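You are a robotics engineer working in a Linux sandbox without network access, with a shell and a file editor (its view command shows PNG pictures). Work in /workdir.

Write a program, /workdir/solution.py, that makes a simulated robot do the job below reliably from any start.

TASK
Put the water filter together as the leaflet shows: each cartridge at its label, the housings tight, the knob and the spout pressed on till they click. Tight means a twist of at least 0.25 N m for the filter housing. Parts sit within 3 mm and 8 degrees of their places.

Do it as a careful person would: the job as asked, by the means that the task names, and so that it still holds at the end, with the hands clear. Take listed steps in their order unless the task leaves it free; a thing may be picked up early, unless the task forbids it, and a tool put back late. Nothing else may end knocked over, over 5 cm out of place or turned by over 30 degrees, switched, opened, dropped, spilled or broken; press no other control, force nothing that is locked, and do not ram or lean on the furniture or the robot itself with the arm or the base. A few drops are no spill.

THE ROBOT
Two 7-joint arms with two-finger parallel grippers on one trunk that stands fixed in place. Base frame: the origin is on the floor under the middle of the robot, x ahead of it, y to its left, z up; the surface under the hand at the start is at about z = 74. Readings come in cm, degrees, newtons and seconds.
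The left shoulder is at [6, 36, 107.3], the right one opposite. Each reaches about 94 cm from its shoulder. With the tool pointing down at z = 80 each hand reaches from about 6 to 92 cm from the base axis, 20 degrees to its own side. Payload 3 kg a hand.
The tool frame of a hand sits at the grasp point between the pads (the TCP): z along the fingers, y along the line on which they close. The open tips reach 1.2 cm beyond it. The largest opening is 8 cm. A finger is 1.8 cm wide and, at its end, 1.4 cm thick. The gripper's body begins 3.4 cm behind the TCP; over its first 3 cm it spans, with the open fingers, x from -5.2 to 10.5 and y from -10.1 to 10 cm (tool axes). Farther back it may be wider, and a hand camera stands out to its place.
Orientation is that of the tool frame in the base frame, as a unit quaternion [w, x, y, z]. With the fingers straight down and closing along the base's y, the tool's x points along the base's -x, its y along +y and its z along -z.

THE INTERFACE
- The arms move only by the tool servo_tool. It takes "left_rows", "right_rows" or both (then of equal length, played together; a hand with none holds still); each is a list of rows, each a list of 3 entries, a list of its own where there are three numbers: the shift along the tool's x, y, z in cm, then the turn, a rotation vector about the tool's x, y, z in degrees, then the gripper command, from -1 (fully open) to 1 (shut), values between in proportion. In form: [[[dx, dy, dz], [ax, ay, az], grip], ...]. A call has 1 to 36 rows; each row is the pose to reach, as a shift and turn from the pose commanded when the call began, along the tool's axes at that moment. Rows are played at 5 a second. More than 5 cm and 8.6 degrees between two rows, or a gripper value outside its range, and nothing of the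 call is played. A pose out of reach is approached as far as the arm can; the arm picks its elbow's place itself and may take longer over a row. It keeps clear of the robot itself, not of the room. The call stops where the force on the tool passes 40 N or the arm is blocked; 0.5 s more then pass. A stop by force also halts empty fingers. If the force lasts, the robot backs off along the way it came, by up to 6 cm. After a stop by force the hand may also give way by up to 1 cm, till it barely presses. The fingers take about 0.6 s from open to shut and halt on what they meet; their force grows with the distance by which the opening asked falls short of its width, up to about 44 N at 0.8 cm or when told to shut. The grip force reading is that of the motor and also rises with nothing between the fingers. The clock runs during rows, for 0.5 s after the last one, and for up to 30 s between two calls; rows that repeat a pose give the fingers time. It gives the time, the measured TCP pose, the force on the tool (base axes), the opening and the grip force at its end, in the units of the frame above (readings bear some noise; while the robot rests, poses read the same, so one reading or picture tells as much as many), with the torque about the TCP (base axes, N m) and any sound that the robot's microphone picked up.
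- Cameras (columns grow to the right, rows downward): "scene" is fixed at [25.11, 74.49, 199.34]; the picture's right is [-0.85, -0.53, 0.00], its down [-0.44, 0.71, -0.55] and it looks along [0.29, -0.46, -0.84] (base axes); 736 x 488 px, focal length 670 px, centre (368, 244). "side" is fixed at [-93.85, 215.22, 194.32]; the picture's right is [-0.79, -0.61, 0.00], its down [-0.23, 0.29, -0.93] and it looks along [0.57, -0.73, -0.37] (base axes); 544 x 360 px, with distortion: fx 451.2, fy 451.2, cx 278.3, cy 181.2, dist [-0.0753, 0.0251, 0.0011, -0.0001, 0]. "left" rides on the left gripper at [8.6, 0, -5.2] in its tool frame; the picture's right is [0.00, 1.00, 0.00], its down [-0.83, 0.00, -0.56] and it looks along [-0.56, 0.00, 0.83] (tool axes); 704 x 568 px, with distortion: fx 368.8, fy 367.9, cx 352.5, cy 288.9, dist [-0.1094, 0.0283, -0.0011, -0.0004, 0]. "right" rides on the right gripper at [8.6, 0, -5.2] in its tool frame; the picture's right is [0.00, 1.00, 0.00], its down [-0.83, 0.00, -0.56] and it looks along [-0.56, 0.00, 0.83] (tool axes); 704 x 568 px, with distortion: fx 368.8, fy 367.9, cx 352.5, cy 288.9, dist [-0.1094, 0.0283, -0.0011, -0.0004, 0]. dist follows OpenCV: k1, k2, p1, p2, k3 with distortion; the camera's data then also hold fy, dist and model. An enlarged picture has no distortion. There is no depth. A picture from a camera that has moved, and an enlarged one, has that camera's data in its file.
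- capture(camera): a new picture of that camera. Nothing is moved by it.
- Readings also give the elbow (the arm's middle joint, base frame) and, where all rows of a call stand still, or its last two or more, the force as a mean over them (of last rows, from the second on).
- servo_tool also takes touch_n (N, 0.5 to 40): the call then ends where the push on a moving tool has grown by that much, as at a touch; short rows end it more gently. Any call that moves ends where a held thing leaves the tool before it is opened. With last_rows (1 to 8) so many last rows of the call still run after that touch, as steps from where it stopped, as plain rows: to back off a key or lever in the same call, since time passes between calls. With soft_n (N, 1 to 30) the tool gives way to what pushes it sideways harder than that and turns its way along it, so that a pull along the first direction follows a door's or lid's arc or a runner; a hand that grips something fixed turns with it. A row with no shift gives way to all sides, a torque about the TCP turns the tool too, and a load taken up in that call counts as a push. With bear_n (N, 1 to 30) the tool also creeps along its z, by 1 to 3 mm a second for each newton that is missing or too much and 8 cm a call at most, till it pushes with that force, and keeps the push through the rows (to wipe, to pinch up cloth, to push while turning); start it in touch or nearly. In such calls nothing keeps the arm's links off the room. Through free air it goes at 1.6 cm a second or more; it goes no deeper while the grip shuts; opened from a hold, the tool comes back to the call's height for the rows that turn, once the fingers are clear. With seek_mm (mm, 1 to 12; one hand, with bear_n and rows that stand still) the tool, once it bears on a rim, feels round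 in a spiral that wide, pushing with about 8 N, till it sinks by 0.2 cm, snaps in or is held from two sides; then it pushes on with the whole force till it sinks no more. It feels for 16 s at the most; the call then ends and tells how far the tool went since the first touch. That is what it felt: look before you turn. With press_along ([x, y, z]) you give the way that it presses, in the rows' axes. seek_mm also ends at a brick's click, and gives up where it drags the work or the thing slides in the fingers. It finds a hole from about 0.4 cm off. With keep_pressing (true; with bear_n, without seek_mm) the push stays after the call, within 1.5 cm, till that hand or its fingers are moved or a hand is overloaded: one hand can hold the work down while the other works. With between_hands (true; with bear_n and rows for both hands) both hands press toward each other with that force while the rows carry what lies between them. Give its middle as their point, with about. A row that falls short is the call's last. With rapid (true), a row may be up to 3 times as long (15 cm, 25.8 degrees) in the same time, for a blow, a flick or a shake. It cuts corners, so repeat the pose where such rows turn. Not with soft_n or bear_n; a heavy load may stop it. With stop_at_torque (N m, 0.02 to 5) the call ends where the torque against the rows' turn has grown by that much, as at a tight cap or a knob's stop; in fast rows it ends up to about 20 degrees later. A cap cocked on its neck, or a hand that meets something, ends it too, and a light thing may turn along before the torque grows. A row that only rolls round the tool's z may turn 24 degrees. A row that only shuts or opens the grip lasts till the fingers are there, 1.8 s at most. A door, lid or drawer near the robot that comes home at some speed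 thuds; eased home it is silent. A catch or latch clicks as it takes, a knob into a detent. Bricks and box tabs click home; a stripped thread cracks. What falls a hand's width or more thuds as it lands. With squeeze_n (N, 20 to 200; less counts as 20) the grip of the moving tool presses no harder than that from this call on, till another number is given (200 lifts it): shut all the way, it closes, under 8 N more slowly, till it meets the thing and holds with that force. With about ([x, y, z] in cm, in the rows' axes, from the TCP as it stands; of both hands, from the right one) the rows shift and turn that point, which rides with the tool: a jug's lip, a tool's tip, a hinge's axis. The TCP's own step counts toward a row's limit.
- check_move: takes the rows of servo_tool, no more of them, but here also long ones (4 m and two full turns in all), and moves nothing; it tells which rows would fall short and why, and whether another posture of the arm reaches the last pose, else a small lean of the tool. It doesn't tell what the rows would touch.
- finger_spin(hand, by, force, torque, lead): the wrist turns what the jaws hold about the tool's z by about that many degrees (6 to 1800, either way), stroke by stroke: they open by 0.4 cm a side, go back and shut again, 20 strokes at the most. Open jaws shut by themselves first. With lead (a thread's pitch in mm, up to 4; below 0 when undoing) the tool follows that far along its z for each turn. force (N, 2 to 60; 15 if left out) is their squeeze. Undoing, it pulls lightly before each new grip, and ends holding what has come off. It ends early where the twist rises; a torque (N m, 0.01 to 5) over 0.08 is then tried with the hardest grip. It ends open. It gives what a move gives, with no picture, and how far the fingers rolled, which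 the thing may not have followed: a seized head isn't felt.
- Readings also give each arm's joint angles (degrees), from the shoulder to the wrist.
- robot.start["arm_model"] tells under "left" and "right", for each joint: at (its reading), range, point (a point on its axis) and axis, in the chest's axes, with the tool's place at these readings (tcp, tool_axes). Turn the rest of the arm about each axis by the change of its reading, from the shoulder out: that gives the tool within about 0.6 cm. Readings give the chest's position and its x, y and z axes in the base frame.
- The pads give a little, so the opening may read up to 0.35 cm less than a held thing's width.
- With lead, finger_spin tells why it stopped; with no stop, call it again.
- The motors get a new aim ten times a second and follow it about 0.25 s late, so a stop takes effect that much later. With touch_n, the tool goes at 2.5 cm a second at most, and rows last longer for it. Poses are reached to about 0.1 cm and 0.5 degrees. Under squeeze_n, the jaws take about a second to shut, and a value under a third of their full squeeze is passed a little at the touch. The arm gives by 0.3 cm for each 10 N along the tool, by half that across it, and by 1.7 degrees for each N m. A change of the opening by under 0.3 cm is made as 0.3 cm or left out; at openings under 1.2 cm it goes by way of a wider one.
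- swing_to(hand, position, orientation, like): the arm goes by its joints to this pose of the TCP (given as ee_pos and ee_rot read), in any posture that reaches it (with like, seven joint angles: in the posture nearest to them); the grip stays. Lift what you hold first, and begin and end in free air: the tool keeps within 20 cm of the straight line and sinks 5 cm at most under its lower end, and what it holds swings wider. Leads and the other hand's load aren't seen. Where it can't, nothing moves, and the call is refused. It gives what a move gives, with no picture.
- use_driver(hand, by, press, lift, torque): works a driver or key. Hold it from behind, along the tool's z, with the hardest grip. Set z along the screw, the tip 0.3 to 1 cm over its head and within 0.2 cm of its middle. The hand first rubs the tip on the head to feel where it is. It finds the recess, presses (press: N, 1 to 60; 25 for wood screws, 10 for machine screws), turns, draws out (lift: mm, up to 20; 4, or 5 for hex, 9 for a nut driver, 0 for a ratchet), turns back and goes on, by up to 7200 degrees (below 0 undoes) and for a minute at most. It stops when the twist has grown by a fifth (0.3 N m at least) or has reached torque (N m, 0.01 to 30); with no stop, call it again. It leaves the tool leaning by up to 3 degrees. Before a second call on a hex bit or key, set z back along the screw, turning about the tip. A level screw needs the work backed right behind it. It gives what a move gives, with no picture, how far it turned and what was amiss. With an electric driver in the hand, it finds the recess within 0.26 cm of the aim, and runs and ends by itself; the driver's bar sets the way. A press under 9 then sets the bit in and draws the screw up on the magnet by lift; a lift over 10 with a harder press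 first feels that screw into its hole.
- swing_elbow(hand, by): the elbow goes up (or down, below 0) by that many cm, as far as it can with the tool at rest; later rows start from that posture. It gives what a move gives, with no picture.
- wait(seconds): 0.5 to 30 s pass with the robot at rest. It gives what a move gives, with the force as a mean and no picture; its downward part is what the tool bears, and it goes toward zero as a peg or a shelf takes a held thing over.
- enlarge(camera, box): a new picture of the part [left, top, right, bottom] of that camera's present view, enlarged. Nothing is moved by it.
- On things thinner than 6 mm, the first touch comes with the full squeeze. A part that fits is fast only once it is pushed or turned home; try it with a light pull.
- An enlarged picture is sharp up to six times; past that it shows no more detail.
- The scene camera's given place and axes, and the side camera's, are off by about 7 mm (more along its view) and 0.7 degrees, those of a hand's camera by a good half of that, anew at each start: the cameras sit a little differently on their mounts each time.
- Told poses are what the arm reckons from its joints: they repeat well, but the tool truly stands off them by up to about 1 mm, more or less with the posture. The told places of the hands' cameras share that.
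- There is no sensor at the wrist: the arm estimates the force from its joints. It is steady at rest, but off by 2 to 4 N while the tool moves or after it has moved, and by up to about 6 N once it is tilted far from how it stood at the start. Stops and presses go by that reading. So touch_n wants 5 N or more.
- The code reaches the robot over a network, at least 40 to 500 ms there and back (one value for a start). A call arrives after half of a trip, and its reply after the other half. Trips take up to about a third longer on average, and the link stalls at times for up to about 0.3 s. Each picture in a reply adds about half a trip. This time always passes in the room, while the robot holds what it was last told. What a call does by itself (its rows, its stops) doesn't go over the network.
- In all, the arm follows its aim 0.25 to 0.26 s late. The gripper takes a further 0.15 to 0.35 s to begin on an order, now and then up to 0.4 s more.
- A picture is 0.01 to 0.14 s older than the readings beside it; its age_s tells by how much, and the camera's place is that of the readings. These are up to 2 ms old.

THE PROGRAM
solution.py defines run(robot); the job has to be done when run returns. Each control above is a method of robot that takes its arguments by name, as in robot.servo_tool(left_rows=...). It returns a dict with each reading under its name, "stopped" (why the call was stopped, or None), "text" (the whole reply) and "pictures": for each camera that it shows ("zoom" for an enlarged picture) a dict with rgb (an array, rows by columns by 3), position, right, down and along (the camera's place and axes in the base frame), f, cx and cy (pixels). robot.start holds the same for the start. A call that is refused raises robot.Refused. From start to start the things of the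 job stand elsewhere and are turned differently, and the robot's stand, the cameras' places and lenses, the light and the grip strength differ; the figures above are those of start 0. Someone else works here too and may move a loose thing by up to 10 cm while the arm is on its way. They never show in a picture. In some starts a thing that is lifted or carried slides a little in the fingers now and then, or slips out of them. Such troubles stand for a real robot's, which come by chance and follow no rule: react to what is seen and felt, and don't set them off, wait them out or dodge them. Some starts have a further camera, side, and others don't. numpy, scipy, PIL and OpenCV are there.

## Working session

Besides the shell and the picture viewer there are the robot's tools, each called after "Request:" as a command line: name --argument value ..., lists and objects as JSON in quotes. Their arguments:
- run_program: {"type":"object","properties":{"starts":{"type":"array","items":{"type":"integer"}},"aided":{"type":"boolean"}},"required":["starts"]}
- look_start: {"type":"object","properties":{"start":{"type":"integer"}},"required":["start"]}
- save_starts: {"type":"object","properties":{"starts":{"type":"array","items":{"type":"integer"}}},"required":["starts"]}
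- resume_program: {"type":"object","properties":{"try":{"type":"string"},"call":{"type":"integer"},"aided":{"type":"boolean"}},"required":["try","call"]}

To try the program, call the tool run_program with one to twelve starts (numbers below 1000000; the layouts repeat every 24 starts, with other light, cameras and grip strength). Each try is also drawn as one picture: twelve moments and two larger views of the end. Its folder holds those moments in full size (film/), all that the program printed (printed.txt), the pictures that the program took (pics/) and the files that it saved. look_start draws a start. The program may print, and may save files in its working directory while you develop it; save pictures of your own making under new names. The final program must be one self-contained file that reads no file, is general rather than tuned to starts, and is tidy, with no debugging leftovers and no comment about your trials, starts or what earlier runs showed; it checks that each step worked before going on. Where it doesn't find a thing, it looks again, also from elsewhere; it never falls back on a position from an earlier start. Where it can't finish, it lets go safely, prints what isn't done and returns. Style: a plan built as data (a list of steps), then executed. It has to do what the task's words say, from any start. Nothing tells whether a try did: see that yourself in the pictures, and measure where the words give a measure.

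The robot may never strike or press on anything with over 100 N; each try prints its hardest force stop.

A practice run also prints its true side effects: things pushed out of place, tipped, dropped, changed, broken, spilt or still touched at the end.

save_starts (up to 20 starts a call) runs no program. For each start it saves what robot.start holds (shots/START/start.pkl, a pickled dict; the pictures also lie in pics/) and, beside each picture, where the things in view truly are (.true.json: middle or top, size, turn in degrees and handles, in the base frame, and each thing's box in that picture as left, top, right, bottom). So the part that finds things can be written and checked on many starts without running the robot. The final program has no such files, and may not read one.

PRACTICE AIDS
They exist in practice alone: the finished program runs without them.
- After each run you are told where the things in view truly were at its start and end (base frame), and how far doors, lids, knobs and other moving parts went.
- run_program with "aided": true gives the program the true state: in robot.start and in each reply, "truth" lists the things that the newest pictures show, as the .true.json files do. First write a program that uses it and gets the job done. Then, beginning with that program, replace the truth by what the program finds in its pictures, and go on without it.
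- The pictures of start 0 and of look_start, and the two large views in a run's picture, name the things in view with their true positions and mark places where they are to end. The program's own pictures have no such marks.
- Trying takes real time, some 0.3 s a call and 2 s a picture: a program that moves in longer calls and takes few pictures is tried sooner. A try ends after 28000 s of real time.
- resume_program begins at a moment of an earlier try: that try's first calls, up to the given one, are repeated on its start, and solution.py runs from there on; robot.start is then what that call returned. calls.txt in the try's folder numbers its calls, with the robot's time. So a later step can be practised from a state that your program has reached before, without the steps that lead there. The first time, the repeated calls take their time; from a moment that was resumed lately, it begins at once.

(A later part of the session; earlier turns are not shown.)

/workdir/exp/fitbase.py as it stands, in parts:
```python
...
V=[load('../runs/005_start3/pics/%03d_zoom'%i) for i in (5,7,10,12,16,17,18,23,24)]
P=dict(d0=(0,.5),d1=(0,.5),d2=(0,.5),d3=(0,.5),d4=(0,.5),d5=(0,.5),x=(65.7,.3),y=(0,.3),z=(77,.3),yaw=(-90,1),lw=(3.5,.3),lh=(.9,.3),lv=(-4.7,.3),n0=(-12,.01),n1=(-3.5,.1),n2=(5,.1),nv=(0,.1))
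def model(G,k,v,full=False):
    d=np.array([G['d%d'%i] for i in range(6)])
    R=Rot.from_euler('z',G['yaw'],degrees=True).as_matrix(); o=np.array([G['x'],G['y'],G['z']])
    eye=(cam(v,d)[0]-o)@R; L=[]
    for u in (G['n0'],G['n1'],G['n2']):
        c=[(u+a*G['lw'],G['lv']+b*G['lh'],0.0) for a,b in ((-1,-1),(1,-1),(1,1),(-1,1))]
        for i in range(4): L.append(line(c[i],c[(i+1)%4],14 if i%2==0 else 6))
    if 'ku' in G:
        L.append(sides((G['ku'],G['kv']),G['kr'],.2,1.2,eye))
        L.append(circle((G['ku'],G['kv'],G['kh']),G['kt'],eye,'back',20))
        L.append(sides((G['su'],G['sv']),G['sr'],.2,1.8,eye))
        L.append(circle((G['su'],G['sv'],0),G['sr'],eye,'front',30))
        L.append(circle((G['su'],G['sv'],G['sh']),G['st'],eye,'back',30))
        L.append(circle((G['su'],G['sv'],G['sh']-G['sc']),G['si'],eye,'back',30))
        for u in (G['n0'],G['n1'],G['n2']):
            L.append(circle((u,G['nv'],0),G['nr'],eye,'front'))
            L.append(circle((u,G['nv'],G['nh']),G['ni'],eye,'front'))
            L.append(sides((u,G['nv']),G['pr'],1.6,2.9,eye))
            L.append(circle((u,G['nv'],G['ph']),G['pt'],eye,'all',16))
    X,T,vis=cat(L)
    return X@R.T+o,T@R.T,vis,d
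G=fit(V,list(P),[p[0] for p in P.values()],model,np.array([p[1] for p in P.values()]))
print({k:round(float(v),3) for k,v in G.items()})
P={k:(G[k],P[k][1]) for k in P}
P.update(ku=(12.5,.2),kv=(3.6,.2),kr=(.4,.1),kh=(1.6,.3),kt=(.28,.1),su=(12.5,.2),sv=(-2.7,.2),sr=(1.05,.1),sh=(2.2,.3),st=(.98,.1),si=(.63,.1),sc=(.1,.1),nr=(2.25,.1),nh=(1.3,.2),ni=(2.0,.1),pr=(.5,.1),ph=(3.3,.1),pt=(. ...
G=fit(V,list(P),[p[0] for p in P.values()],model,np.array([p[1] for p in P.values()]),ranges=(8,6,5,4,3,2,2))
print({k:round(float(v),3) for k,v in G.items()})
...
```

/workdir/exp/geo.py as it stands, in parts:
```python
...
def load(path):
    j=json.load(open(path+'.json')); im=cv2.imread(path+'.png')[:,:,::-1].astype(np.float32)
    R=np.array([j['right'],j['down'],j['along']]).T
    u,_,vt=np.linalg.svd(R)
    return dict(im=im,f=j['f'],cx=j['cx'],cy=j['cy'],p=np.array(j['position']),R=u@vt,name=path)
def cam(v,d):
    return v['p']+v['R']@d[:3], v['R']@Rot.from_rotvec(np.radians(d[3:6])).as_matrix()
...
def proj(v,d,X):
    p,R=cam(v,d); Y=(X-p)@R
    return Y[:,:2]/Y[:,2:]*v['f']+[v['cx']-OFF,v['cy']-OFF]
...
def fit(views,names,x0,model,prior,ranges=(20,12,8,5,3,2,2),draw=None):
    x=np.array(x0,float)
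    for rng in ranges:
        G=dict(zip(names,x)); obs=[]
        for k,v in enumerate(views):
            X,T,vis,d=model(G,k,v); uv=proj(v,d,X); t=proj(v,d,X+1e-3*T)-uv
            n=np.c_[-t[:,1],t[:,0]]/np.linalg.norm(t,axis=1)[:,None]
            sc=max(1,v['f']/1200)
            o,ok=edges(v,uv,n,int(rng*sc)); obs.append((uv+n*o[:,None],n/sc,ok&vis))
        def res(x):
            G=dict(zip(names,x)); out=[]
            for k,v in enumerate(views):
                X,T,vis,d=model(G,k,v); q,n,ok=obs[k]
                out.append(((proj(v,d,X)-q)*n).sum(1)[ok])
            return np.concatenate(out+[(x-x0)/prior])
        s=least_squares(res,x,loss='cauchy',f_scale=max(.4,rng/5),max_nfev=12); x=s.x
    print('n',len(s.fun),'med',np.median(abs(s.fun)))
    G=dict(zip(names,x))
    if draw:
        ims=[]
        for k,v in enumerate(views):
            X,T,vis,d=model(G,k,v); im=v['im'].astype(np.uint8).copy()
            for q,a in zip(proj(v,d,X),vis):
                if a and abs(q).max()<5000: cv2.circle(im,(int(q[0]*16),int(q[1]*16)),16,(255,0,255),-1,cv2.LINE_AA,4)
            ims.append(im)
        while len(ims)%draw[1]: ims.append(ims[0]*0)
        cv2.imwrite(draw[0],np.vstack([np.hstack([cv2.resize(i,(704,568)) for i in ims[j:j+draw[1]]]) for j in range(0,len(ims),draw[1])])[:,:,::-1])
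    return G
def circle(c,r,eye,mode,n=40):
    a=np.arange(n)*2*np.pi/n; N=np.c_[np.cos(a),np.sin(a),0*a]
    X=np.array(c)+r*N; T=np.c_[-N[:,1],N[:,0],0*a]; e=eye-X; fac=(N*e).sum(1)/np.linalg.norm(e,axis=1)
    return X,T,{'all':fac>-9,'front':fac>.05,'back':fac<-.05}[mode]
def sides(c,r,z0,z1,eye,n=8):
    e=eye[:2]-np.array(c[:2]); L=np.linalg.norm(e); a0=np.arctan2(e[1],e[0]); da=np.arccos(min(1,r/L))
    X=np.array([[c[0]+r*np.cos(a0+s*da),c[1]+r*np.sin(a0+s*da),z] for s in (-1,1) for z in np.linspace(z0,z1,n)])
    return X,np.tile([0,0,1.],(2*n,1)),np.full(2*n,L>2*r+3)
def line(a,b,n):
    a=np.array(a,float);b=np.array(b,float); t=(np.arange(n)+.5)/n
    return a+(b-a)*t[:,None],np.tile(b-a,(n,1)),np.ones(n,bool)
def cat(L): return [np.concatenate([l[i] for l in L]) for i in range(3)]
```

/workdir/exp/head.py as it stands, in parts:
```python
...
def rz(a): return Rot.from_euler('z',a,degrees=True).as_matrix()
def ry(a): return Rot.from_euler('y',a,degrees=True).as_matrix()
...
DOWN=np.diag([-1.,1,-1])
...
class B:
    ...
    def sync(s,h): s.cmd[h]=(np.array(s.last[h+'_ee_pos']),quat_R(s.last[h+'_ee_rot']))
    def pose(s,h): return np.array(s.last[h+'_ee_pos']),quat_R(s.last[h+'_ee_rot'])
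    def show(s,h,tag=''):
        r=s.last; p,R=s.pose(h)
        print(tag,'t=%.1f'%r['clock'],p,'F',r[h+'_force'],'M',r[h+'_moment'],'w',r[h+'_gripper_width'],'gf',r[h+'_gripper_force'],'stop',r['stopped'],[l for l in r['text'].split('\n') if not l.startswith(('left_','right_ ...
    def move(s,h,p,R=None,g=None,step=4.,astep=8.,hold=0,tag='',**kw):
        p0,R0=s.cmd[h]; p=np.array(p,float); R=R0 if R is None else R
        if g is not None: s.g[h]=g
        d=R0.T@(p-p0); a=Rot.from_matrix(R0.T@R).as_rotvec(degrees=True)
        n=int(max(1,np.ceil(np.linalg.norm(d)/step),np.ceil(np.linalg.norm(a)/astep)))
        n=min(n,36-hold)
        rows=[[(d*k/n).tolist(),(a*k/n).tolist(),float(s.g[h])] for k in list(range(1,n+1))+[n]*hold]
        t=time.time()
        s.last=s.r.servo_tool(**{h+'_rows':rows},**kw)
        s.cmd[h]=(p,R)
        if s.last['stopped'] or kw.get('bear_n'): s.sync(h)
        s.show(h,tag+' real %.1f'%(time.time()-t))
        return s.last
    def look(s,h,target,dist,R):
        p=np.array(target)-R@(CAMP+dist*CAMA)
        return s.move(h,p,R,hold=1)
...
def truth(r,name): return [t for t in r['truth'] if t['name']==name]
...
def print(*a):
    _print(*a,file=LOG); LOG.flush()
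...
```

View /workdir/v/a.png

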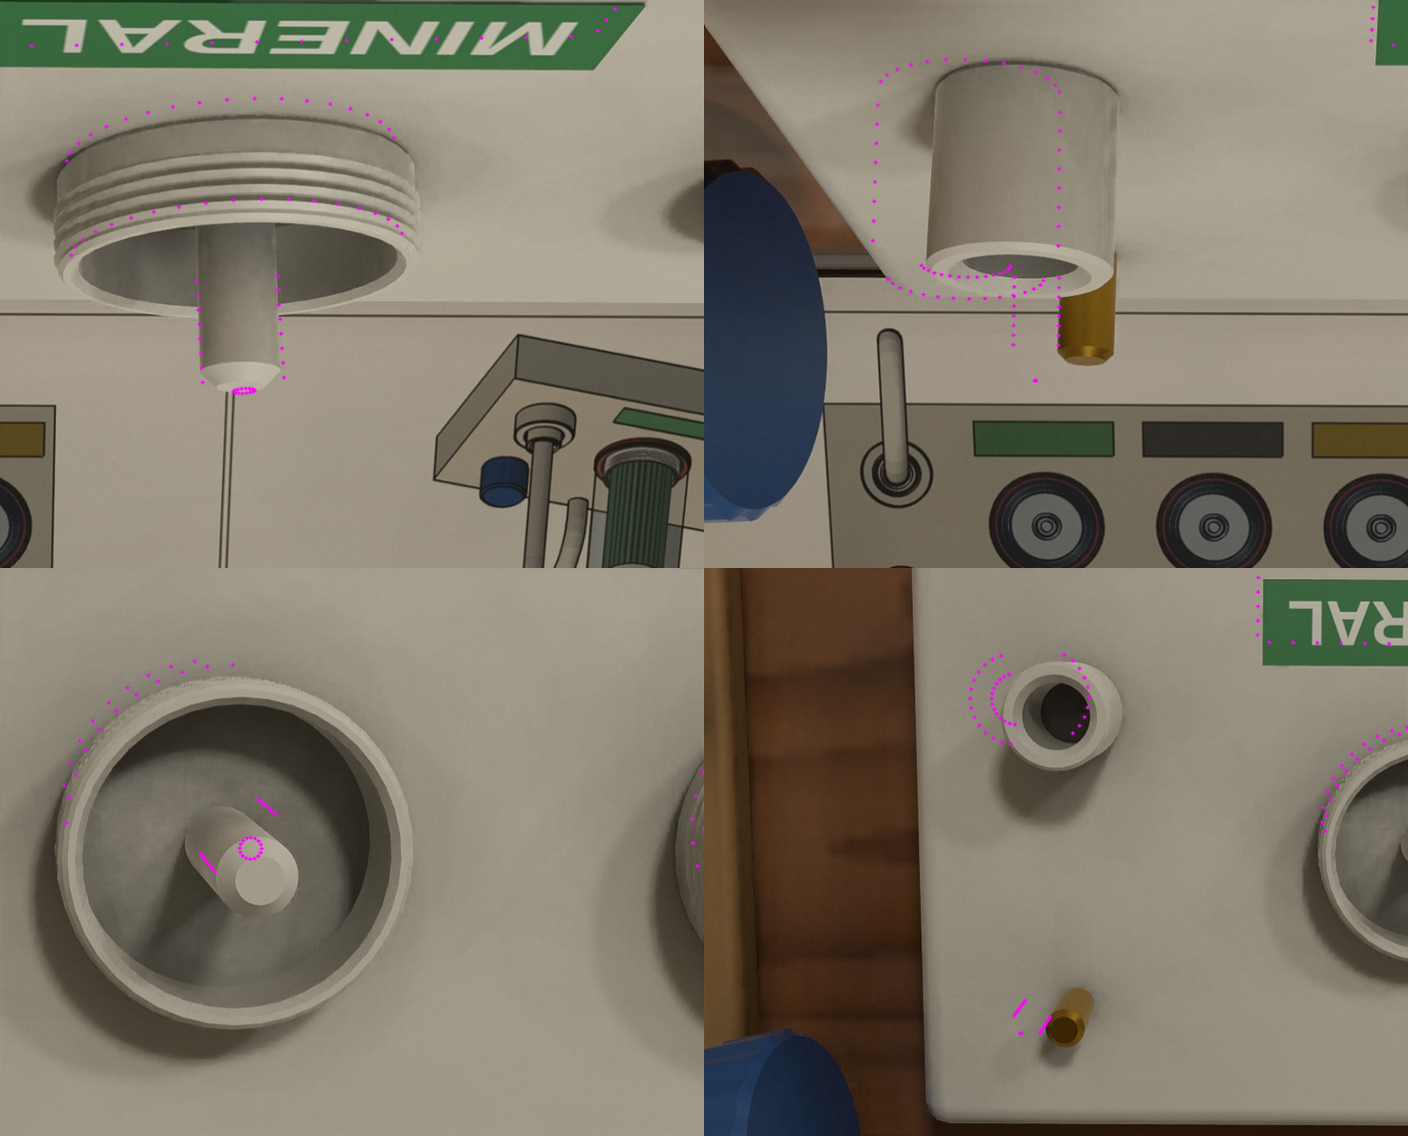

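```bash
cd /workdir/exp; export OMP_NUM_THREADS=1 OPENBLAS_NUM_THREADS=1; python3 - <<'EOF'
import re
s=open('geo.py').read()
s=s.replace("""        s=least_squares(res,x,loss='cauchy',f_scale=max(.4,rng/5),max_nfev=12); x=s.x
    print('n',len(s.fun),'med',np.median(abs(s.fun)))""","""        r=res(x); J=np.stack([(res(x+1e-4*e)-r)/1e-4 for e in np.eye(len(x))],1); dx=0*x; sg=max(.4,rng/5)
        for it in range(8):
            w=1/(1+((r+J@dx)/sg)**2)/sg**2/6; w[-len(x):]=1
            dx=-np.linalg.solve(J.T@(J*w[:,None]),J.T@(w*r))
        x=x+dx
    print('n',len(r),'med',np.median(abs(r)),'p90',np.percentile(abs(r),90))""")
open('geo.py','w').write(s)
EOF
cat > corners.py <<'EOF'
from geo import *
for i in (5,7,10,12):
    v=load('../runs/005_start3/pics/%03d_zoom'%i)
    gx,gy=np.meshgrid(np.arange(57,74,.04),np.arange(-18,18,.04),indexing='ij')
    uv=proj(v,np.zeros(6),np.c_[gx.ravel(),gy.ravel(),0*gx.ravel()+77]).reshape(gx.shape+(2,)).astype(np.float32)
    im=cv2.remap(v['im'],uv[...,0],uv[...,1],cv2.INTER_LINEAR)
    w=np.median(im[150:300,100:800].reshape(-1,3),0); n=im/w
    for name,m in (('g',(n[...,1]>1.5*n[...,0])),('y',(n[...,1]>1.9*n[...,2])&(n[...,1]>.65)),('k',(n.max(2)<.4)&(n[...,2]>.8*n[...,0]))):
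        m=m.astype(np.uint8); m[170:]=0; m[:55]=0
        c=max(cv2.findContours(m,cv2.RETR_EXTERNAL,cv2.CHAIN_APPROX_NONE)[0],key=cv2.contourArea)
        (a,b),(w_,h_),t=cv2.minAreaRect(c); print(i,name,round(57+b*.04,2),round(-18+a*.04,2),round(w_*.04,2),round(h_*.04,2),round(t,1))
EOF
python3 corners.py
```

```text
5 g 60.93 -5.12 7.13 1.75 0.4
5 y 61.04 12.58 7.09 1.73 0.3
5 k 60.99 3.74 7.17 1.77 0.3
7 g 61.26 -5.14 7.17 1.76 0.4
7 y 61.38 12.64 1.72 7.2 90.0
7 k 61.31 3.74 7.17 1.74 0.4
10 g 60.96 -4.96 1.76 7.2 90.0
10 y 61.06 12.74 1.72 7.08 90.0
10 k 61.01 3.9 7.16 1.77 0.3
12 g 61.24 -5.44 1.76 7.12 90.0
12 y 61.34 12.32 7.21 1.77 0.4
12 k 61.28 3.44 7.21 1.79 0.4
```

```bash
cd /workdir/exp; export OMP_NUM_THREADS=1 OPENBLAS_NUM_THREADS=1; sed -i 's/lw=(3.5,.3),lh=(.9,.3),lv=(-4.7,.3),n0=(-12,.01),n1=(-3.5,.1),n2=(5,.1)/lw=(3.6,.3),lh=(.88,.3),lv=(-4.6,.3),n0=(-12.5,.01),n1=(-3.7,.1),n2=(5.1,.1)/; s/^G=fit(V,list(P),\[p\[0\] for p in P.values()\],model,np.array(\[p\[1\] for p in P.values()\]))$/G=fit(V[:4],list(P),[p[0] for p in P.values()],model,np.array([p[1] for p in P.values()]),ranges=(8,6,4,3,2,2))/; s/ku=(12.5,.2)/ku=(12.6,.2)/; s/su=(12.5,.2)/su=(12.6,.2)/' fitbase.py; time python3 fitbase.py
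```

```text
n 479 med 0.08799022436143165 p90 0.24647158719675302
{'d0': -0.099, 'd1': 0.002, 'd2': -0.294, 'd3': -0.014, 'd4': -0.061, 'd5': -0.157, 'x': 65.618, 'y': -0.179, 'z': 77.481, 'yaw': -90.221, 'lw': 3.611, 'lh': 0.92, 'lv': -4.681, 'n0': -12.5, 'n1': -3.707, 'n2': 5.088, 'nv': 0.0}
n 1561 med 0.19499626755713184 p90 0.9479306526482085
{'d0': -0.369, 'd1': 0.024, 'd2': 0.077, 'd3': 0.063, 'd4': 0.456, 'd5': -0.45, 'x': 65.727, 'y': -0.31, 'z': 77.494, 'yaw': -89.801, 'lw': 3.569, 'lh': 0.909, 'lv': -4.768, 'n0': -12.496, 'n1': -3.797, 'n2': 4.894, 'nv': 0.046, 'ku': 12.402, 'kv': 3.64, 'kr': 0.403, 'kh': 1.631, 'kt': 0.297, 'su': 12.431, 'sv': -2.839, 'sr': 1.075, 'sh': 2.248, 'st': 1.01, 'si': 0.674, 'sc': 0.157, 'nr': 2.166, 'nh': 1.186, 'ni': 2.093, 'pr': 0.511, 'ph': 2.842, 'pt': 0.311}
real	0m3.280s
user	0m3.181s
sys	0m0.100s
```

View /workdir/v/a.png

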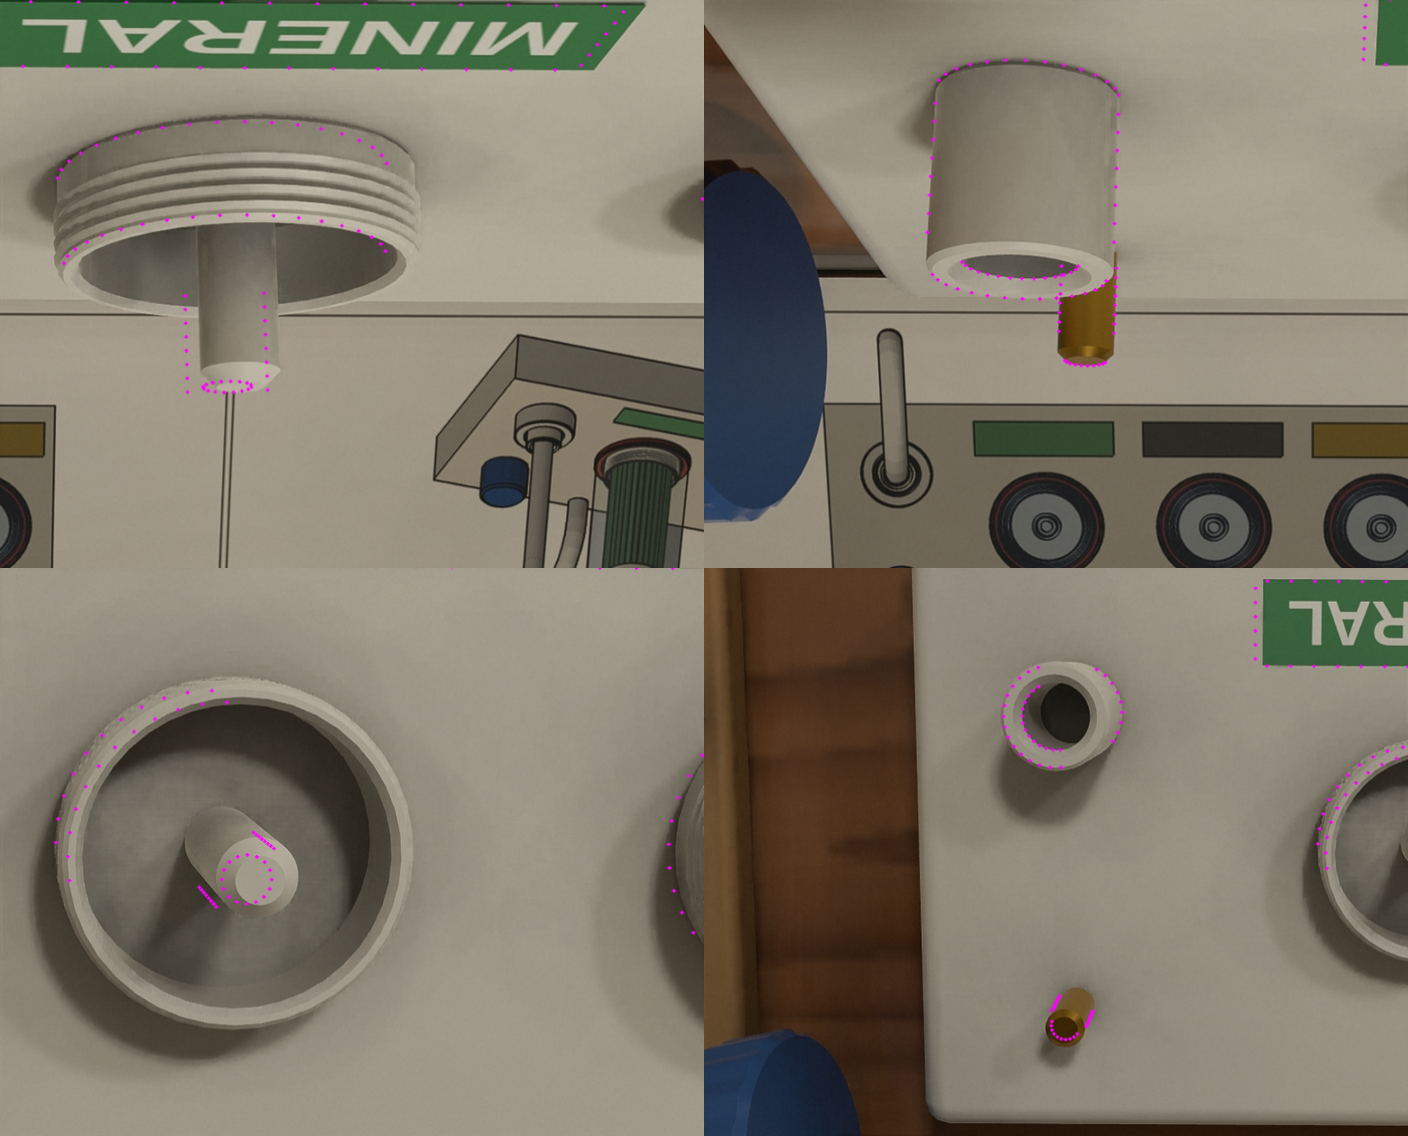

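```bash
cd /workdir/exp; export OMP_NUM_THREADS=1 OPENBLAS_NUM_THREADS=1; python3 - <<'EOF'
s=open('fitbase.py').read()
s=s.replace("z=(77,.3)","z=(77.5,.1)").replace("n0=(-12.5,.01),n1=(-3.7,.1),n2=(5.1,.1)","n0=(-12.3,.01),n1=(-3.5,.1),n2=(5.3,.1)").replace("lv=(-4.6,.3)","lv=(-4.7,.02)").replace("lh=(.88,.3)","lh=(.9,.1)")
s=s.replace("ku=(12.6,.2)","ku=(12.8,.2)").replace("su=(12.6,.2),sv=(-2.7,.2),sr=(1.05,.1)","su=(12.8,.2),sv=(-2.8,.2),sr=(1.1,.1)").replace("ph=(3.3,.1)","ph=(2.8,.1)").replace("nh=(1.3,.2),ni=(2.0,.1)","nh=(1.15,.2),ni=(2.05,.1)")
s=s.replace("o=np.array([G['x'],G['y'],G['z']])","o=np.array([G['x'],G['y'],G['z']])+[G.get('t%d%d'%([0,1,2,3,4,4,4,5,5][k],i),0) for i in range(3)]")
s=s.replace("P.update(ku","P.update({'t%d%d'%(k,i):(0,.04) for k in range(6) for i in range(3)})\nP.update(ku").replace("ranges=(8,6,5,4,3,2,2))","ranges=(8,8,8,6,6,5,4,3,2,2))")
s=s.replace("    X,T,vis=cat(L)","    if 'ku' in G and k==0: L+= [line((G['e0'],-5,-.1),(G['e0'],5,-.1),20),line((G['e1'],-5,-.1),(G['e1'],5,-.1),20),line((-14,G['e2'],-.1),(14,G['e2'],-.1),20),line((-14,G['e3'],-.1),(14,G['e3'],-.1),20)]\n    X,T,vis=cat(L)").replace("P.update(ku","P.update(e0=(-16,.3),e1=(16,.3),e2=(-6.5,.3),e3=(6.5,.3),ku")
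open('fitbase.py','w').write(s)
EOF
python3 fitbase.py
```

```text
n 478 med 0.07928558439016753 p90 0.21688444787111766
{'d0': -0.101, 'd1': 0.004, 'd2': -0.274, 'd3': -0.008, 'd4': -0.057, 'd5': -0.156, 'x': 65.639, 'y': 0.012, 'z': 77.484, 'yaw': -90.221, 'lw': 3.608, 'lh': 0.919, 'lv': -4.7, 'n0': -12.3, 'n1': -3.513, 'n2': 5.275, 'nv': 0.0}
n 1901 med 0.11524552106859483 p90 0.5752608329057471
{'d0': -0.25, 'd1': -0.063, 'd2': 0.255, 'd3': -0.1, 'd4': 0.193, 'd5': -0.338, 'x': 65.685, 'y': -0.175, 'z': 77.485, 'yaw': -89.972, 'lw': 3.55, 'lh': 0.907, 'lv': -4.704, 'n0': -12.294, 'n1': -3.656, 'n2': 4.981, 'nv': 0.064, 't00': 0.004, 't01': -0.025, 't02': -0.014, 't10': 0.019, 't11': -0.036, 't12': -0.015, 't20': 0.032, 't21': -0.054, 't22': -0.025, 't30': -0.012, 't31': -0.036, 't32': -0.009, 't40': -0.031, 't41': 0.072, 't42': 0.041, 't50': -0.01, 't51': 0.075, 't52': 0.022, 'e0': -16.15, 'e1': 15.947, 'e2': -6.504, 'e3': 6.506, 'ku': 12.598, 'kv': 3.747, 'kr': 0.394, 'kh': 1.588, 'kt': 0.302, 'su': 12.606, 'sv': -2.771, 'sr': 1.071, 'sh': 2.209, 'st': 0.998, 'si': 0.662, 'sc': 0.154, 'nr': 2.289, 'nh': 1.281, 'ni': 2.115, 'pr': 0.508, 'ph': 2.617, 'pt': 0.511}
```

```bash
cd /workdir/exp; export OMP_NUM_THREADS=1 OPENBLAS_NUM_THREADS=1; cat > pick.py <<'EOF'
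from geo import *
d=np.array([-.101,.004,-.274,-.008,-.057,-.156])
def bp(i,u,w,z):
    v=load('../runs/005_start3/pics/%03d_zoom'%i); p,R=cam(v,d); H,W=v['im'].shape[:2]
    u=u*W/704; w=w*H/568
    r=R@np.array([(u-v['cx'])/v['f'],(w-v['cy'])/v['f'],1]); X=p+r*(z-p[2])/r[2]
    return np.round((X-[65.639,.012,0])@Rot.from_euler('z',-90.221,degrees=True).as_matrix(),2)
print('sock',bp(24,352.5,148,79.7),'stem',bp(24,360,462,79.1),'label',bp(24,559,97,77.5),bp(24,559,12,77.5))
print('spigot',bp(23,259,311,80.3),'neck',bp(23,240,289,78.8),bp(23,82,289,78.7),bp(23,392,289,78.7),bp(23,413,289,78.7))
print('side', bp(17,594,70,77.5))
EOF
python3 pick.py
```

```text
sock [12.73 -2.7  79.7 ] stem [12.76  4.   79.1 ] label [ 8.57 -3.76 77.5 ] [ 8.58 -5.6  77.5 ]
spigot [ 4.92  0.22 80.3 ] neck [ 4.9  0.2 78.8] [ 7.03  0.23 78.7 ] [ 2.81  0.2  78.7 ] [ 2.52  0.2  78.7 ]
side [ 1.33 -3.75 77.5 ]
```

```bash
cd /workdir; python3 - <<'EOF'
s=open('exp/head.py').read()
s=s.replace("if s.last['stopped'] or kw.get('bear_n'): s.sync(h)","if s.last['stopped'] or kw.get('bear_n') or 'out of reach' in s.last['text']: s.sync(h)")
s=s.replace("if not l.startswith(('left_','right_','clock','chest'))],list(r.get('pictures',{})))","if not l.startswith(('left_','right_','clock','chest')) and 'joints allow' not in l])")
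s+='''
SHOTS=[]
def shot(b,h,box=(0,0,704,568),tag=''):
    r=b.r.enlarge(camera=h,box=list(box)); pic=r['pictures']['zoom']
    SHOTS.append(dict(pic=pic,hand=h,pose=b.pose(h),tag=tag,width=b.last[h+'_gripper_width'],truth=r.get('truth'),q=b.last[h+'_joint angles']))
    return pic
def dump(): pickle.dump(SHOTS,open('shots.pkl','wb'))
'''
open('exp/head.py','w').write(s)
EOF
cat exp/head.py > solution.py; cat >> solution.py <<'EOF'
def run(robot):
    t0=time.time(); print(time.ctime())
    b=B(robot)
    T=np.array(truth(robot.start,'filter base')[0]['centre'])
    b.move('left',[40,45,112],DOWN); b.move('right',[40,-45,112],DOWN)
    for h,s in (('right',1),('left',-1)):
        b.move(h,[45,-15*s,108],DOWN)
        for dy,d,yaw,tilt in ((0,40,0,0),(-4,28,55,10),(-3,26,0,20),(2,24,-45,0),(-8,22,20,25),(-3,34,90,0),(-10,24,-20,-10)):
            R=rz(yaw*s)@ry(tilt)@DOWN
            b.look(h,T+[0,dy*s,0],d,R)
            shot(b,h,(60,20,644,491),'base')
        b.move(h,[45,-15*s,108],DOWN)
        b.move(h,[40,-45*s,112],DOWN)
    if abs(T[0]-65.7)<.2:
        R=rz(90)@ry(-50)@DOWN
        b.move('right',[52,-30,102],R)
        for yaw in (0,90,180):
            b.move('left',[52,12,92],rz(-yaw)@DOWN)
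            shot(b,'right',tag='hand')
            SHOTS[-1]['other']=b.pose('left')
    dump(); print(time.ctime(),time.time()-t0)
EOF
```

```text
(no output)
```

Request:
run_program --starts '[3,8,6]' --aided true

```text
start 3: the program ran to its end; ended at 78 s after 43 calls; force stops 0; side effects: none; picture: runs/006_start3/film.png
truly, at the start (base frame, cm): filter base middle [65.7, 0.0, 77.1], turned -90.0 degrees; housing seal middle [61.0, 40.3, 76.3], turned -96.0 degrees; sediment cartridge middle [80.2, 33.3, 78.7], turned 113.0 degrees; housing seal middle [60.0, 31.8, 76.3], turned -96.0 degrees; carbon cartridge middle [66.9, 26.0, 79.9], turned -1.0 degrees; housing seal middle [59.1, 23.4, 76.3], turned -96.0 degrees; mineral cartridge middle [69.5, 40.1, 79.9], turned 70.0 degrees; spout collar middle [54.2, -6.5, 74.7], turned 49.0 degrees; filter housing middle [73.9, -23.8, 77.9], turned -168.0 degrees; filter housing middle [82.0, -38.8, 77.4], turned -61.0 degrees; filter housing middle [74.0, -50.8, 76.9], turned 14.0 degrees; flow knob middle [63.1, -22.9, 76.3], turned -117.0 degrees; swivel spout middle [61.6, -40.5, 83.2], turned -90.0 degrees; housing board middle [67.4, -33.0, 76.3], turned -90.0 degrees; cartridge board middle [65.0, 31.3, 75.2], turned -96.0 degrees; water filter leaflet middle [90.3, -2.8, 87.3], turned -90.0 degrees
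truly, at the end (base frame, cm): filter base middle [65.7, 0.0, 77.1], turned -90.0 degrees; housing seal middle [61.0, 40.3, 76.3], turned -96.0 degrees; sediment cartridge middle [80.2, 33.3, 78.7], turned 113.0 degrees; housing seal middle [60.0, 31.8, 76.3], turned -96.0 degrees; carbon cartridge middle [66.9, 26.0, 79.9], turned -1.0 degrees; housing seal middle [59.1, 23.4, 76.3], turned -96.0 degrees; mineral cartridge middle [69.5, 40.1, 79.9], turned 70.0 degrees; spout collar middle [54.2, -6.5, 74.7], turned 49.0 degrees; filter housing middle [73.9, -23.8, 77.9], turned -168.0 degrees; filter housing middle [82.0, -38.8, 77.4], turned -61.0 degrees; filter housing middle [74.0, -50.8, 76.9], turned 14.0 degrees; flow knob middle [63.1, -22.9, 76.3], turned -117.0 degrees; swivel spout middle [61.6, -40.5, 83.2], turned -90.0 degrees; cartridge board middle [65.0, 31.3, 75.2], turned -96.0 degrees; housing board middle [67.4, -33.0, 76.3], turned -90.0 degrees; water filter leaflet middle [90.3, -2.8, 87.3], turned -90.0 degrees

start 8: the program ran to its end; ended at 61 s after 36 calls; force stops 0; side effects: none; picture: runs/006_start8/film.png
truly, at the start (base frame, cm): filter base middle [65.1, 4.7, 77.1], turned -96.0 degrees; housing seal middle [62.4, 43.5, 76.3], turned -90.0 degrees; sediment cartridge middle [74.9, 38.4, 79.9], turned 106.0 degrees; housing seal middle [62.4, 35.0, 76.3], turned -90.0 degrees; carbon cartridge middle [73.7, 28.1, 79.9], turned 125.0 degrees; housing seal middle [62.4, 26.5, 76.3], turned -90.0 degrees; mineral cartridge middle [81.3, 40.1, 78.7], turned -64.0 degrees; spout collar middle [52.6, -9.9, 74.7], turned 1.0 degrees; filter housing middle [75.5, -19.3, 78.0], turned 148.0 degrees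; filter housing middle [72.9, -28.0, 80.8], turned -90.0 degrees; filter housing middle [81.5, -40.9, 76.9], turned 69.0 degrees; flow knob middle [64.7, -22.2, 76.3], turned -155.0 degrees; swivel spout middle [61.6, -35.5, 83.2], turned -90.0 degrees; housing board middle [67.4, -28.0, 76.3], turned -90.0 degrees; cartridge board middle [67.4, 35.0, 75.2], turned -90.0 degrees
truly, at the end (base frame, cm): filter base middle [65.1, 4.7, 77.1], turned -96.0 degrees; housing seal middle [62.4, 43.5, 76.3], turned -90.0 degrees; sediment cartridge middle [74.9, 38.4, 79.9], turned 106.0 degrees; housing seal middle [62.4, 35.0, 76.3], turned -90.0 degrees; carbon cartridge middle [73.7, 28.1, 79.9], turned 125.0 degrees; housing seal middle [62.4, 26.5, 76.3], turned -90.0 degrees; mineral cartridge middle [81.3, 40.1, 78.7], turned -64.0 degrees; spout collar middle [52.6, -9.9, 74.7], turned 1.0 degrees; filter housing middle [75.5, -19.3, 78.0], turned 148.0 degrees; filter housing middle [72.9, -28.0, 80.8], turned -90.0 degrees; filter housing middle [81.5, -40.9, 76.9], turned 69.0 degrees; flow knob middle [64.7, -22.2, 76.3], turned -155.0 degrees; swivel spout middle [61.6, -35.5, 83.2], turned -90.0 degrees

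start 6: the program ran to its end; ended at 68 s after 36 calls; force stops 0; side effects: none; picture: runs/006_start6/film.png
truly, at the start (base frame, cm): filter base middle [68.0, 0.0, 77.1], turned -94.0 degrees; housing seal middle [62.7, 41.3, 76.3], turned -97.0 degrees; sediment cartridge middle [70.0, 34.1, 79.9], turned -176.0 degrees; housing seal middle [61.6, 32.8, 76.3], turned -97.0 degrees; carbon cartridge middle [73.9, 22.2, 79.9], turned -130.0 degrees; housing seal middle [60.6, 24.4, 76.3], turned -97.0 degrees; mineral cartridge middle [77.3, 48.7, 75.9], turned 173.0 degrees; spout collar middle [56.3, -17.8, 74.7], turned -22.0 degrees; filter housing middle [73.4, -24.9, 80.8], turned -88.0 degrees; filter housing middle [73.7, -33.7, 80.8], turned -88.0 degrees; filter housing middle [68.9, -49.1, 76.9], turned 178.0 degrees; flow knob middle [54.5, -24.3, 75.1], turned -83.0 degrees; swivel spout middle [62.6, -41.6, 83.2], turned -88.0 degrees; housing board middle [68.2, -33.9, 76.3], turned -88.0 degrees; cartridge board middle [66.6, 32.2, 75.2], turned -97.0 degrees; water filter leaflet middle [90.8, -1.8, 87.3], turned -91.0 degrees
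truly, at the end (base frame, cm): filter base middle [68.0, 0.0, 77.1], turned -94.0 degrees; housing seal middle [62.7, 41.3, 76.3], turned -97.0 degrees; sediment cartridge middle [70.0, 34.1, 79.9], turned -176.0 degrees; housing seal middle [61.6, 32.8, 76.3], turned -97.0 degrees; carbon cartridge middle [73.9, 22.2, 79.9], turned -130.0 degrees; housing seal middle [60.6, 24.4, 76.3], turned -97.0 degrees; mineral cartridge middle [77.3, 48.7, 75.9], turned 173.0 degrees; spout collar middle [56.3, -17.8, 74.7], turned -22.0 degrees; filter housing middle [73.4, -24.9, 80.8], turned -88.0 degrees; filter housing middle [73.7, -33.7, 80.8], turned -88.0 degrees; filter housing middle [68.9, -49.1, 76.9], turned 178.0 degrees; flow knob middle [54.5, -24.3, 75.1], turned -83.0 degrees; swivel spout middle [62.6, -41.6, 83.2], turned -88.0 degrees
```

```bash
cd /workdir; for s in 3 8 6; do head -1 runs/006_start$s/log.txt; tail -1 runs/006_start$s/log.txt; grep -c "out of reach" runs/006_start$s/log.txt; done; cat > exp/hand.py <<'EOF'
import pickle,numpy as np,cv2
S=[s for s in pickle.load(open('/workdir/runs/006_start3/shots.pkl','rb')) if s['tag']=='hand']
ims=[]
for s in S:
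    pic=s['pic']; p,R=s['other']
    # rectify on the vertical plane x-z through the tool
    k=22; gx,gz=np.meshgrid(np.arange(-14,14,1/k),np.arange(32,-3,-1/k))
    X=np.stack([p[0]+gx,p[1]+0*gx,p[2]+gz],-1)-pic['position']
    d=X@pic['along']; u=X@pic['right']/d*pic['f']+pic['cx']-.5; v=X@pic['down']/d*pic['f']+pic['cy']-.5
    im=cv2.remap(pic['rgb'],u.astype('f4'),v.astype('f4'),cv2.INTER_CUBIC)
    im=np.clip(im*1.5,0,255).astype('u1')
    for a in range(-12,13,4): cv2.line(im,(int((a+14)*k),0),(int((a+14)*k),1000),(255,255,0),1); cv2.putText(im,str(a),(int((a+14)*k),12),0,.4,(255,0,0))
    for a in range(0,32,4): cv2.line(im,(0,int((32-a)*k)),(1000,int((32-a)*k)),(255,255,0),1); cv2.putText(im,str(a),(0,int((32-a)*k)),0,.4,(255,0,0))
    ims.append(im); print(pic['position'],p)
cv2.imwrite('/workdir/v/a.png',np.hstack(ims)[:,:,::-1])
EOF
python3 exp/hand.py
```

```text
Fri Dec 25 02:25:40 2026
Fri Dec 25 02:27:14 2026 94.41110157966614
0
Fri Dec 25 02:25:37 2026
Fri Dec 25 02:26:51 2026 73.10706305503845
0
Fri Dec 25 02:25:39 2026
Fri Dec 25 02:26:58 2026 78.33504867553711
0
[ 43.99 -43.72 103.95] [52.04 12.03 92.02]
[ 43.99 -43.73 103.94] [52.07 11.93 91.87]
[ 43.98 -43.73 103.95] [52.   11.95 91.87]
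```

View /workdir/v/a.png

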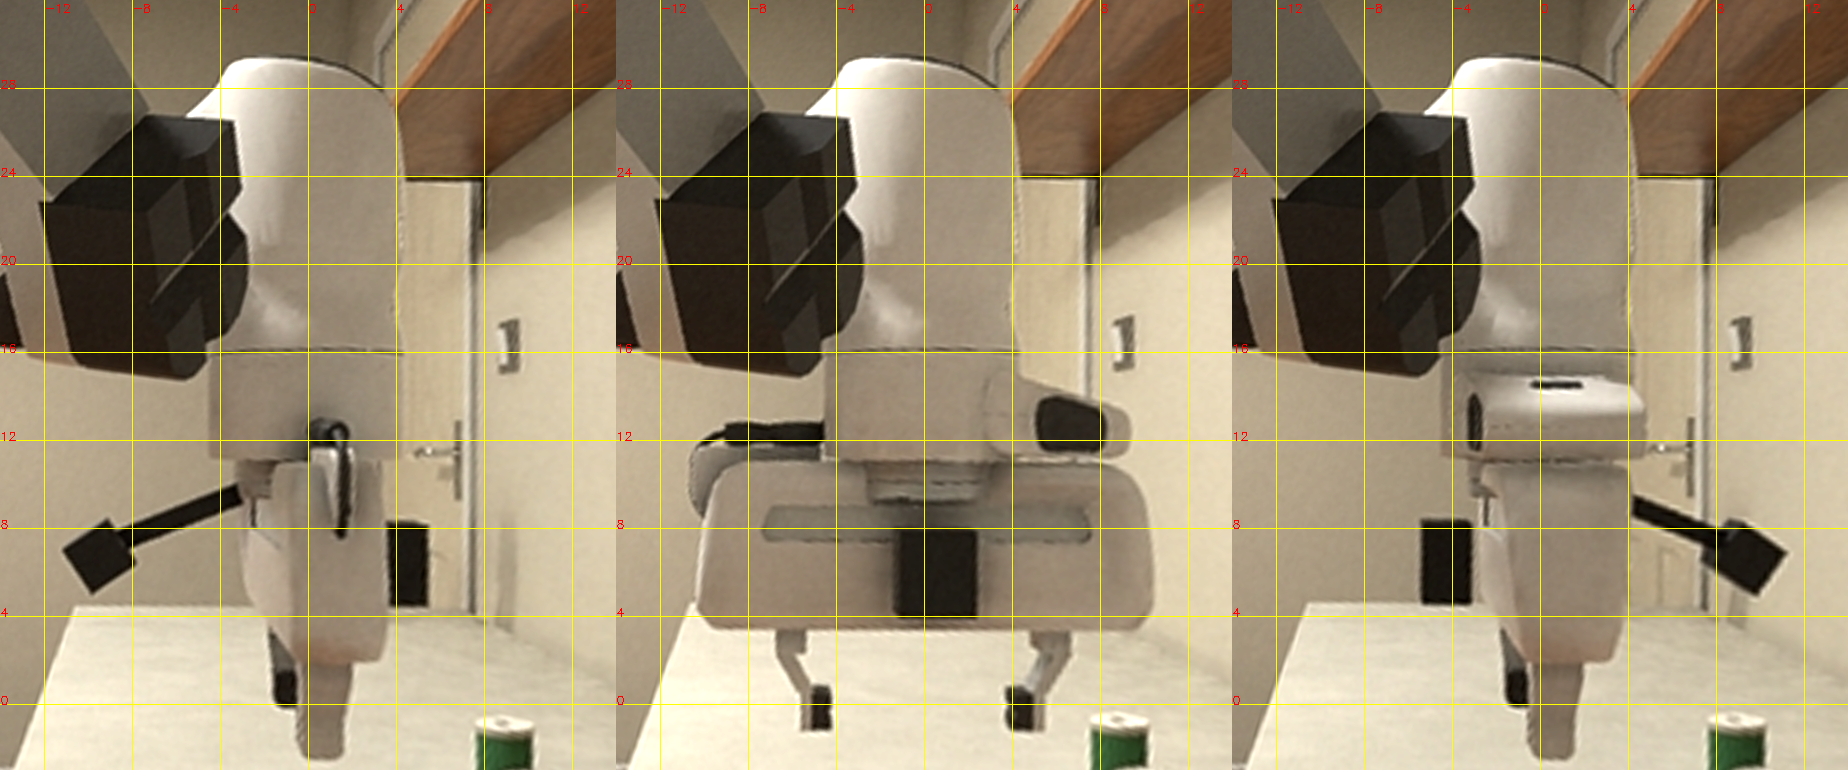

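```bash
cd /workdir/exp; export OMP_NUM_THREADS=1 OPENBLAS_NUM_THREADS=1
cat >> geo.py <<'EOF'
def from_shot(s):
    j=s['pic']; R=np.array([j['right'],j['down'],j['along']]).T; u,_,vt=np.linalg.svd(R)
    return dict(im=j['rgb'].astype(np.float32),f=j['f'],cx=j['cx'],cy=j['cy'],p=np.array(j['position']),R=u@vt,hand=s['hand'],shot=s)
EOF
cat > fitbase2.py <<'EOF'
from geo import *
import pickle,geo
np.set_printoptions(precision=3,suppress=True,linewidth=160)
TR={3:(65.7,0,-90),8:(65.1,4.7,-96),6:(68.0,0,-94)}
for st in TR:
  for h in ('right','left'):
    V=[from_shot(s) for s in pickle.load(open(f'../runs/006_start{st}/shots.pkl','rb')) if s['tag']=='base' and s['hand']==h]
    P=dict(d0=(0,.5),d1=(0,.5),d2=(0,.5),d3=(0,.5),d4=(0,.5),d5=(0,.5),x=(TR[st][0],.3),y=(TR[st][1],.3),z=(77.5,.3),yaw=(TR[st][2],1),lw=(3.55,.01),lh=(.9,.01),lv=(-4.7,.001),n0=(-12.2,.001),sp=(8.6,.001))
    def model(G,k,v):
        d=np.array([G['d%d'%i] for i in range(6)])
        R=Rot.from_euler('z',G['yaw'],degrees=True).as_matrix(); o=np.array([G['x'],G['y'],G['z']])
        eye=(cam(v,d)[0]-o)@R; L=[]
        for u in G['n0']+G['sp']*np.arange(3):
            c=[(u+a*G['lw'],G['lv']+b*G['lh'],0.0) for a,b in ((-1,-1),(1,-1),(1,1),(-1,1))]
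            for i in range(4): L.append(line(c[i],c[(i+1)%4],14 if i%2==0 else 6))
        if 'ku' in G:
            L.append(sides((G['ku'],G['kv']),.4,.2,1.2,eye))
            L.append(circle((G['su'],G['sv'],2.2-.15),.66,eye,'back',30))
            for u in G['m0']+G['msp']*np.arange(3):
                L.append(circle((u,G['nv'],1.25),G['ni'],eye,'front'))
        X,T,vis=cat(L)
        return X@R.T+o,T@R.T,vis,d
    # coarse: label blobs
    obs=[]
    R0=Rot.from_euler('z',TR[st][2],degrees=True).as_matrix(); o0=np.array([TR[st][0],TR[st][1],77.5])
    for v in V:
        gv,gu=np.meshgrid(np.arange(-6.5,-2.9,.04),np.arange(-17,11,.04),indexing='ij')
        X=np.c_[gu.ravel(),gv.ravel(),0*gu.ravel()]@R0.T+o0
        uv=proj(v,np.zeros(6),X).reshape(gu.shape+(2,)).astype(np.float32)
        im=cv2.remap(v['im'],uv[...,0],uv[...,1],cv2.INTER_LINEAR)+1e-3
        w=np.percentile(im.reshape(-1,3),80,0); n=im/w
        for j,m in ((2,(n[...,1]>1.5*n[...,0])),(0,(n[...,1]>1.9*n[...,2])&(n[...,1]>.65)),(1,(n.max(2)<.4)&(n[...,2]>.8*n[...,0])&(n.max(2)>.01))):
            cs=cv2.findContours(m.astype('u1'),cv2.RETR_EXTERNAL,cv2.CHAIN_APPROX_NONE)[0]
            if not cs: continue
            (a,b),(w_,h_),t=cv2.minAreaRect(max(cs,key=cv2.contourArea))
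            if abs(max(w_,h_)*.04-7.1)<.25 and abs(min(w_,h_)*.04-1.8)<.2:
                obs.append((v,j,proj(v,np.zeros(6),(np.array([[-17+a*.04,-6.5+b*.04,0]])@R0.T+o0))[0]))
    x0=np.array([p[0] for p in P.values()])[:10]; sg=np.array([p[1] for p in P.values()])[:10]
    def res(x):
        R=Rot.from_euler('z',x[9],degrees=True).as_matrix()
        return np.concatenate([(proj(v,x[:6],np.array([[-12.2+8.6*j,-4.7,0]])@R.T+x[6:9])[0]-q) for v,j,q in obs]+[(x-x0)/sg])
    x=least_squares(res,x0).x
    for k,a in zip(list(P),x): P[k]=(a,P[k][1]*3)
    P.update(lw=(3.55,.1),lh=(.9,.1),sp=(8.6,.1),ku=(12.7,.2),kv=(3.75,.2),su=(12.7,.2),sv=(-2.8,.2),m0=(-12.2,.2),msp=(8.6,.1),nv=(0,.1),ni=(2.1,.1))
    G=fit(V,list(P),[p[0] for p in P.values()],model,np.array([p[1] for p in P.values()]),ranges=(4,3,3,2,2))
    if st==3 and h=='right': print(list(G))
    print(st,h,len(obs),np.array(list(G.values())))
EOF
python3 fitbase2.py
```

```text
n 1224 med 0.10612795501947811 p90 0.40749267563225033
['d0', 'd1', 'd2', 'd3', 'd4', 'd5', 'x', 'y', 'z', 'yaw', 'lw', 'lh', 'lv', 'n0', 'sp', 'ku', 'kv', 'su', 'sv', 'm0', 'msp', 'nv', 'ni']
3 right 18 [ -0.155  -0.082   0.746  -0.105   0.049  -0.393  65.741  -0.314  77.47  -89.973   3.491   0.89   -4.7   -12.2     8.5    12.308   3.619  12.279  -2.811
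 -12.189   8.489  -0.028   2.049]
n 1182 med 0.09506331384182984 p90 0.4191050209104922
3 left 2 [ -0.128   0.168  -0.019  -0.005  -0.144   0.087  65.774  -0.286  77.463 -89.963   3.494   0.89   -4.7   -12.2     8.519  12.548   3.697  12.529  -2.902
 -12.2     8.512  -0.011   2.046]
n 1148 med 0.12070070579648054 p90 0.4913590327370856
8 right 14 [  0.314  -0.218   0.028   0.181  -0.065   0.245  65.066   4.723  77.584 -95.72    3.489   0.886  -4.7   -12.2     8.522  12.355   3.634  12.32   -2.841
 -12.204   8.521  -0.023   2.042]
n 1040 med 0.11997498462798906 p90 0.4736259950324932
8 left 0 [ -0.211   0.048  -0.764   0.014   0.346   0.483  65.065   4.645  77.443 -95.66    3.534   0.884  -4.7   -12.2     8.591  12.968   3.649  12.816  -2.833
 -12.031   8.48   -0.034   2.042]
n 1183 med 0.11608678847553247 p90 0.4398933902382824
6 right 11 [  0.099   0.098   0.351   0.023   0.024  -0.499  68.029  -0.227  77.394 -93.376   3.487   0.886  -4.7   -12.2     8.5    12.317   3.622  12.284  -2.81
 -12.165   8.479  -0.025   2.041]
n 1246 med 0.10158084705471895 p90 0.41849405318500055
6 left 17 [ -0.097  -0.496  -0.025   0.085  -0.17    0.028  68.002  -0.107  77.476 -93.615   3.5     0.894  -4.7   -12.2     8.518  12.457   3.663  12.326  -2.816
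 -12.202   8.516  -0.009   2.056]
```

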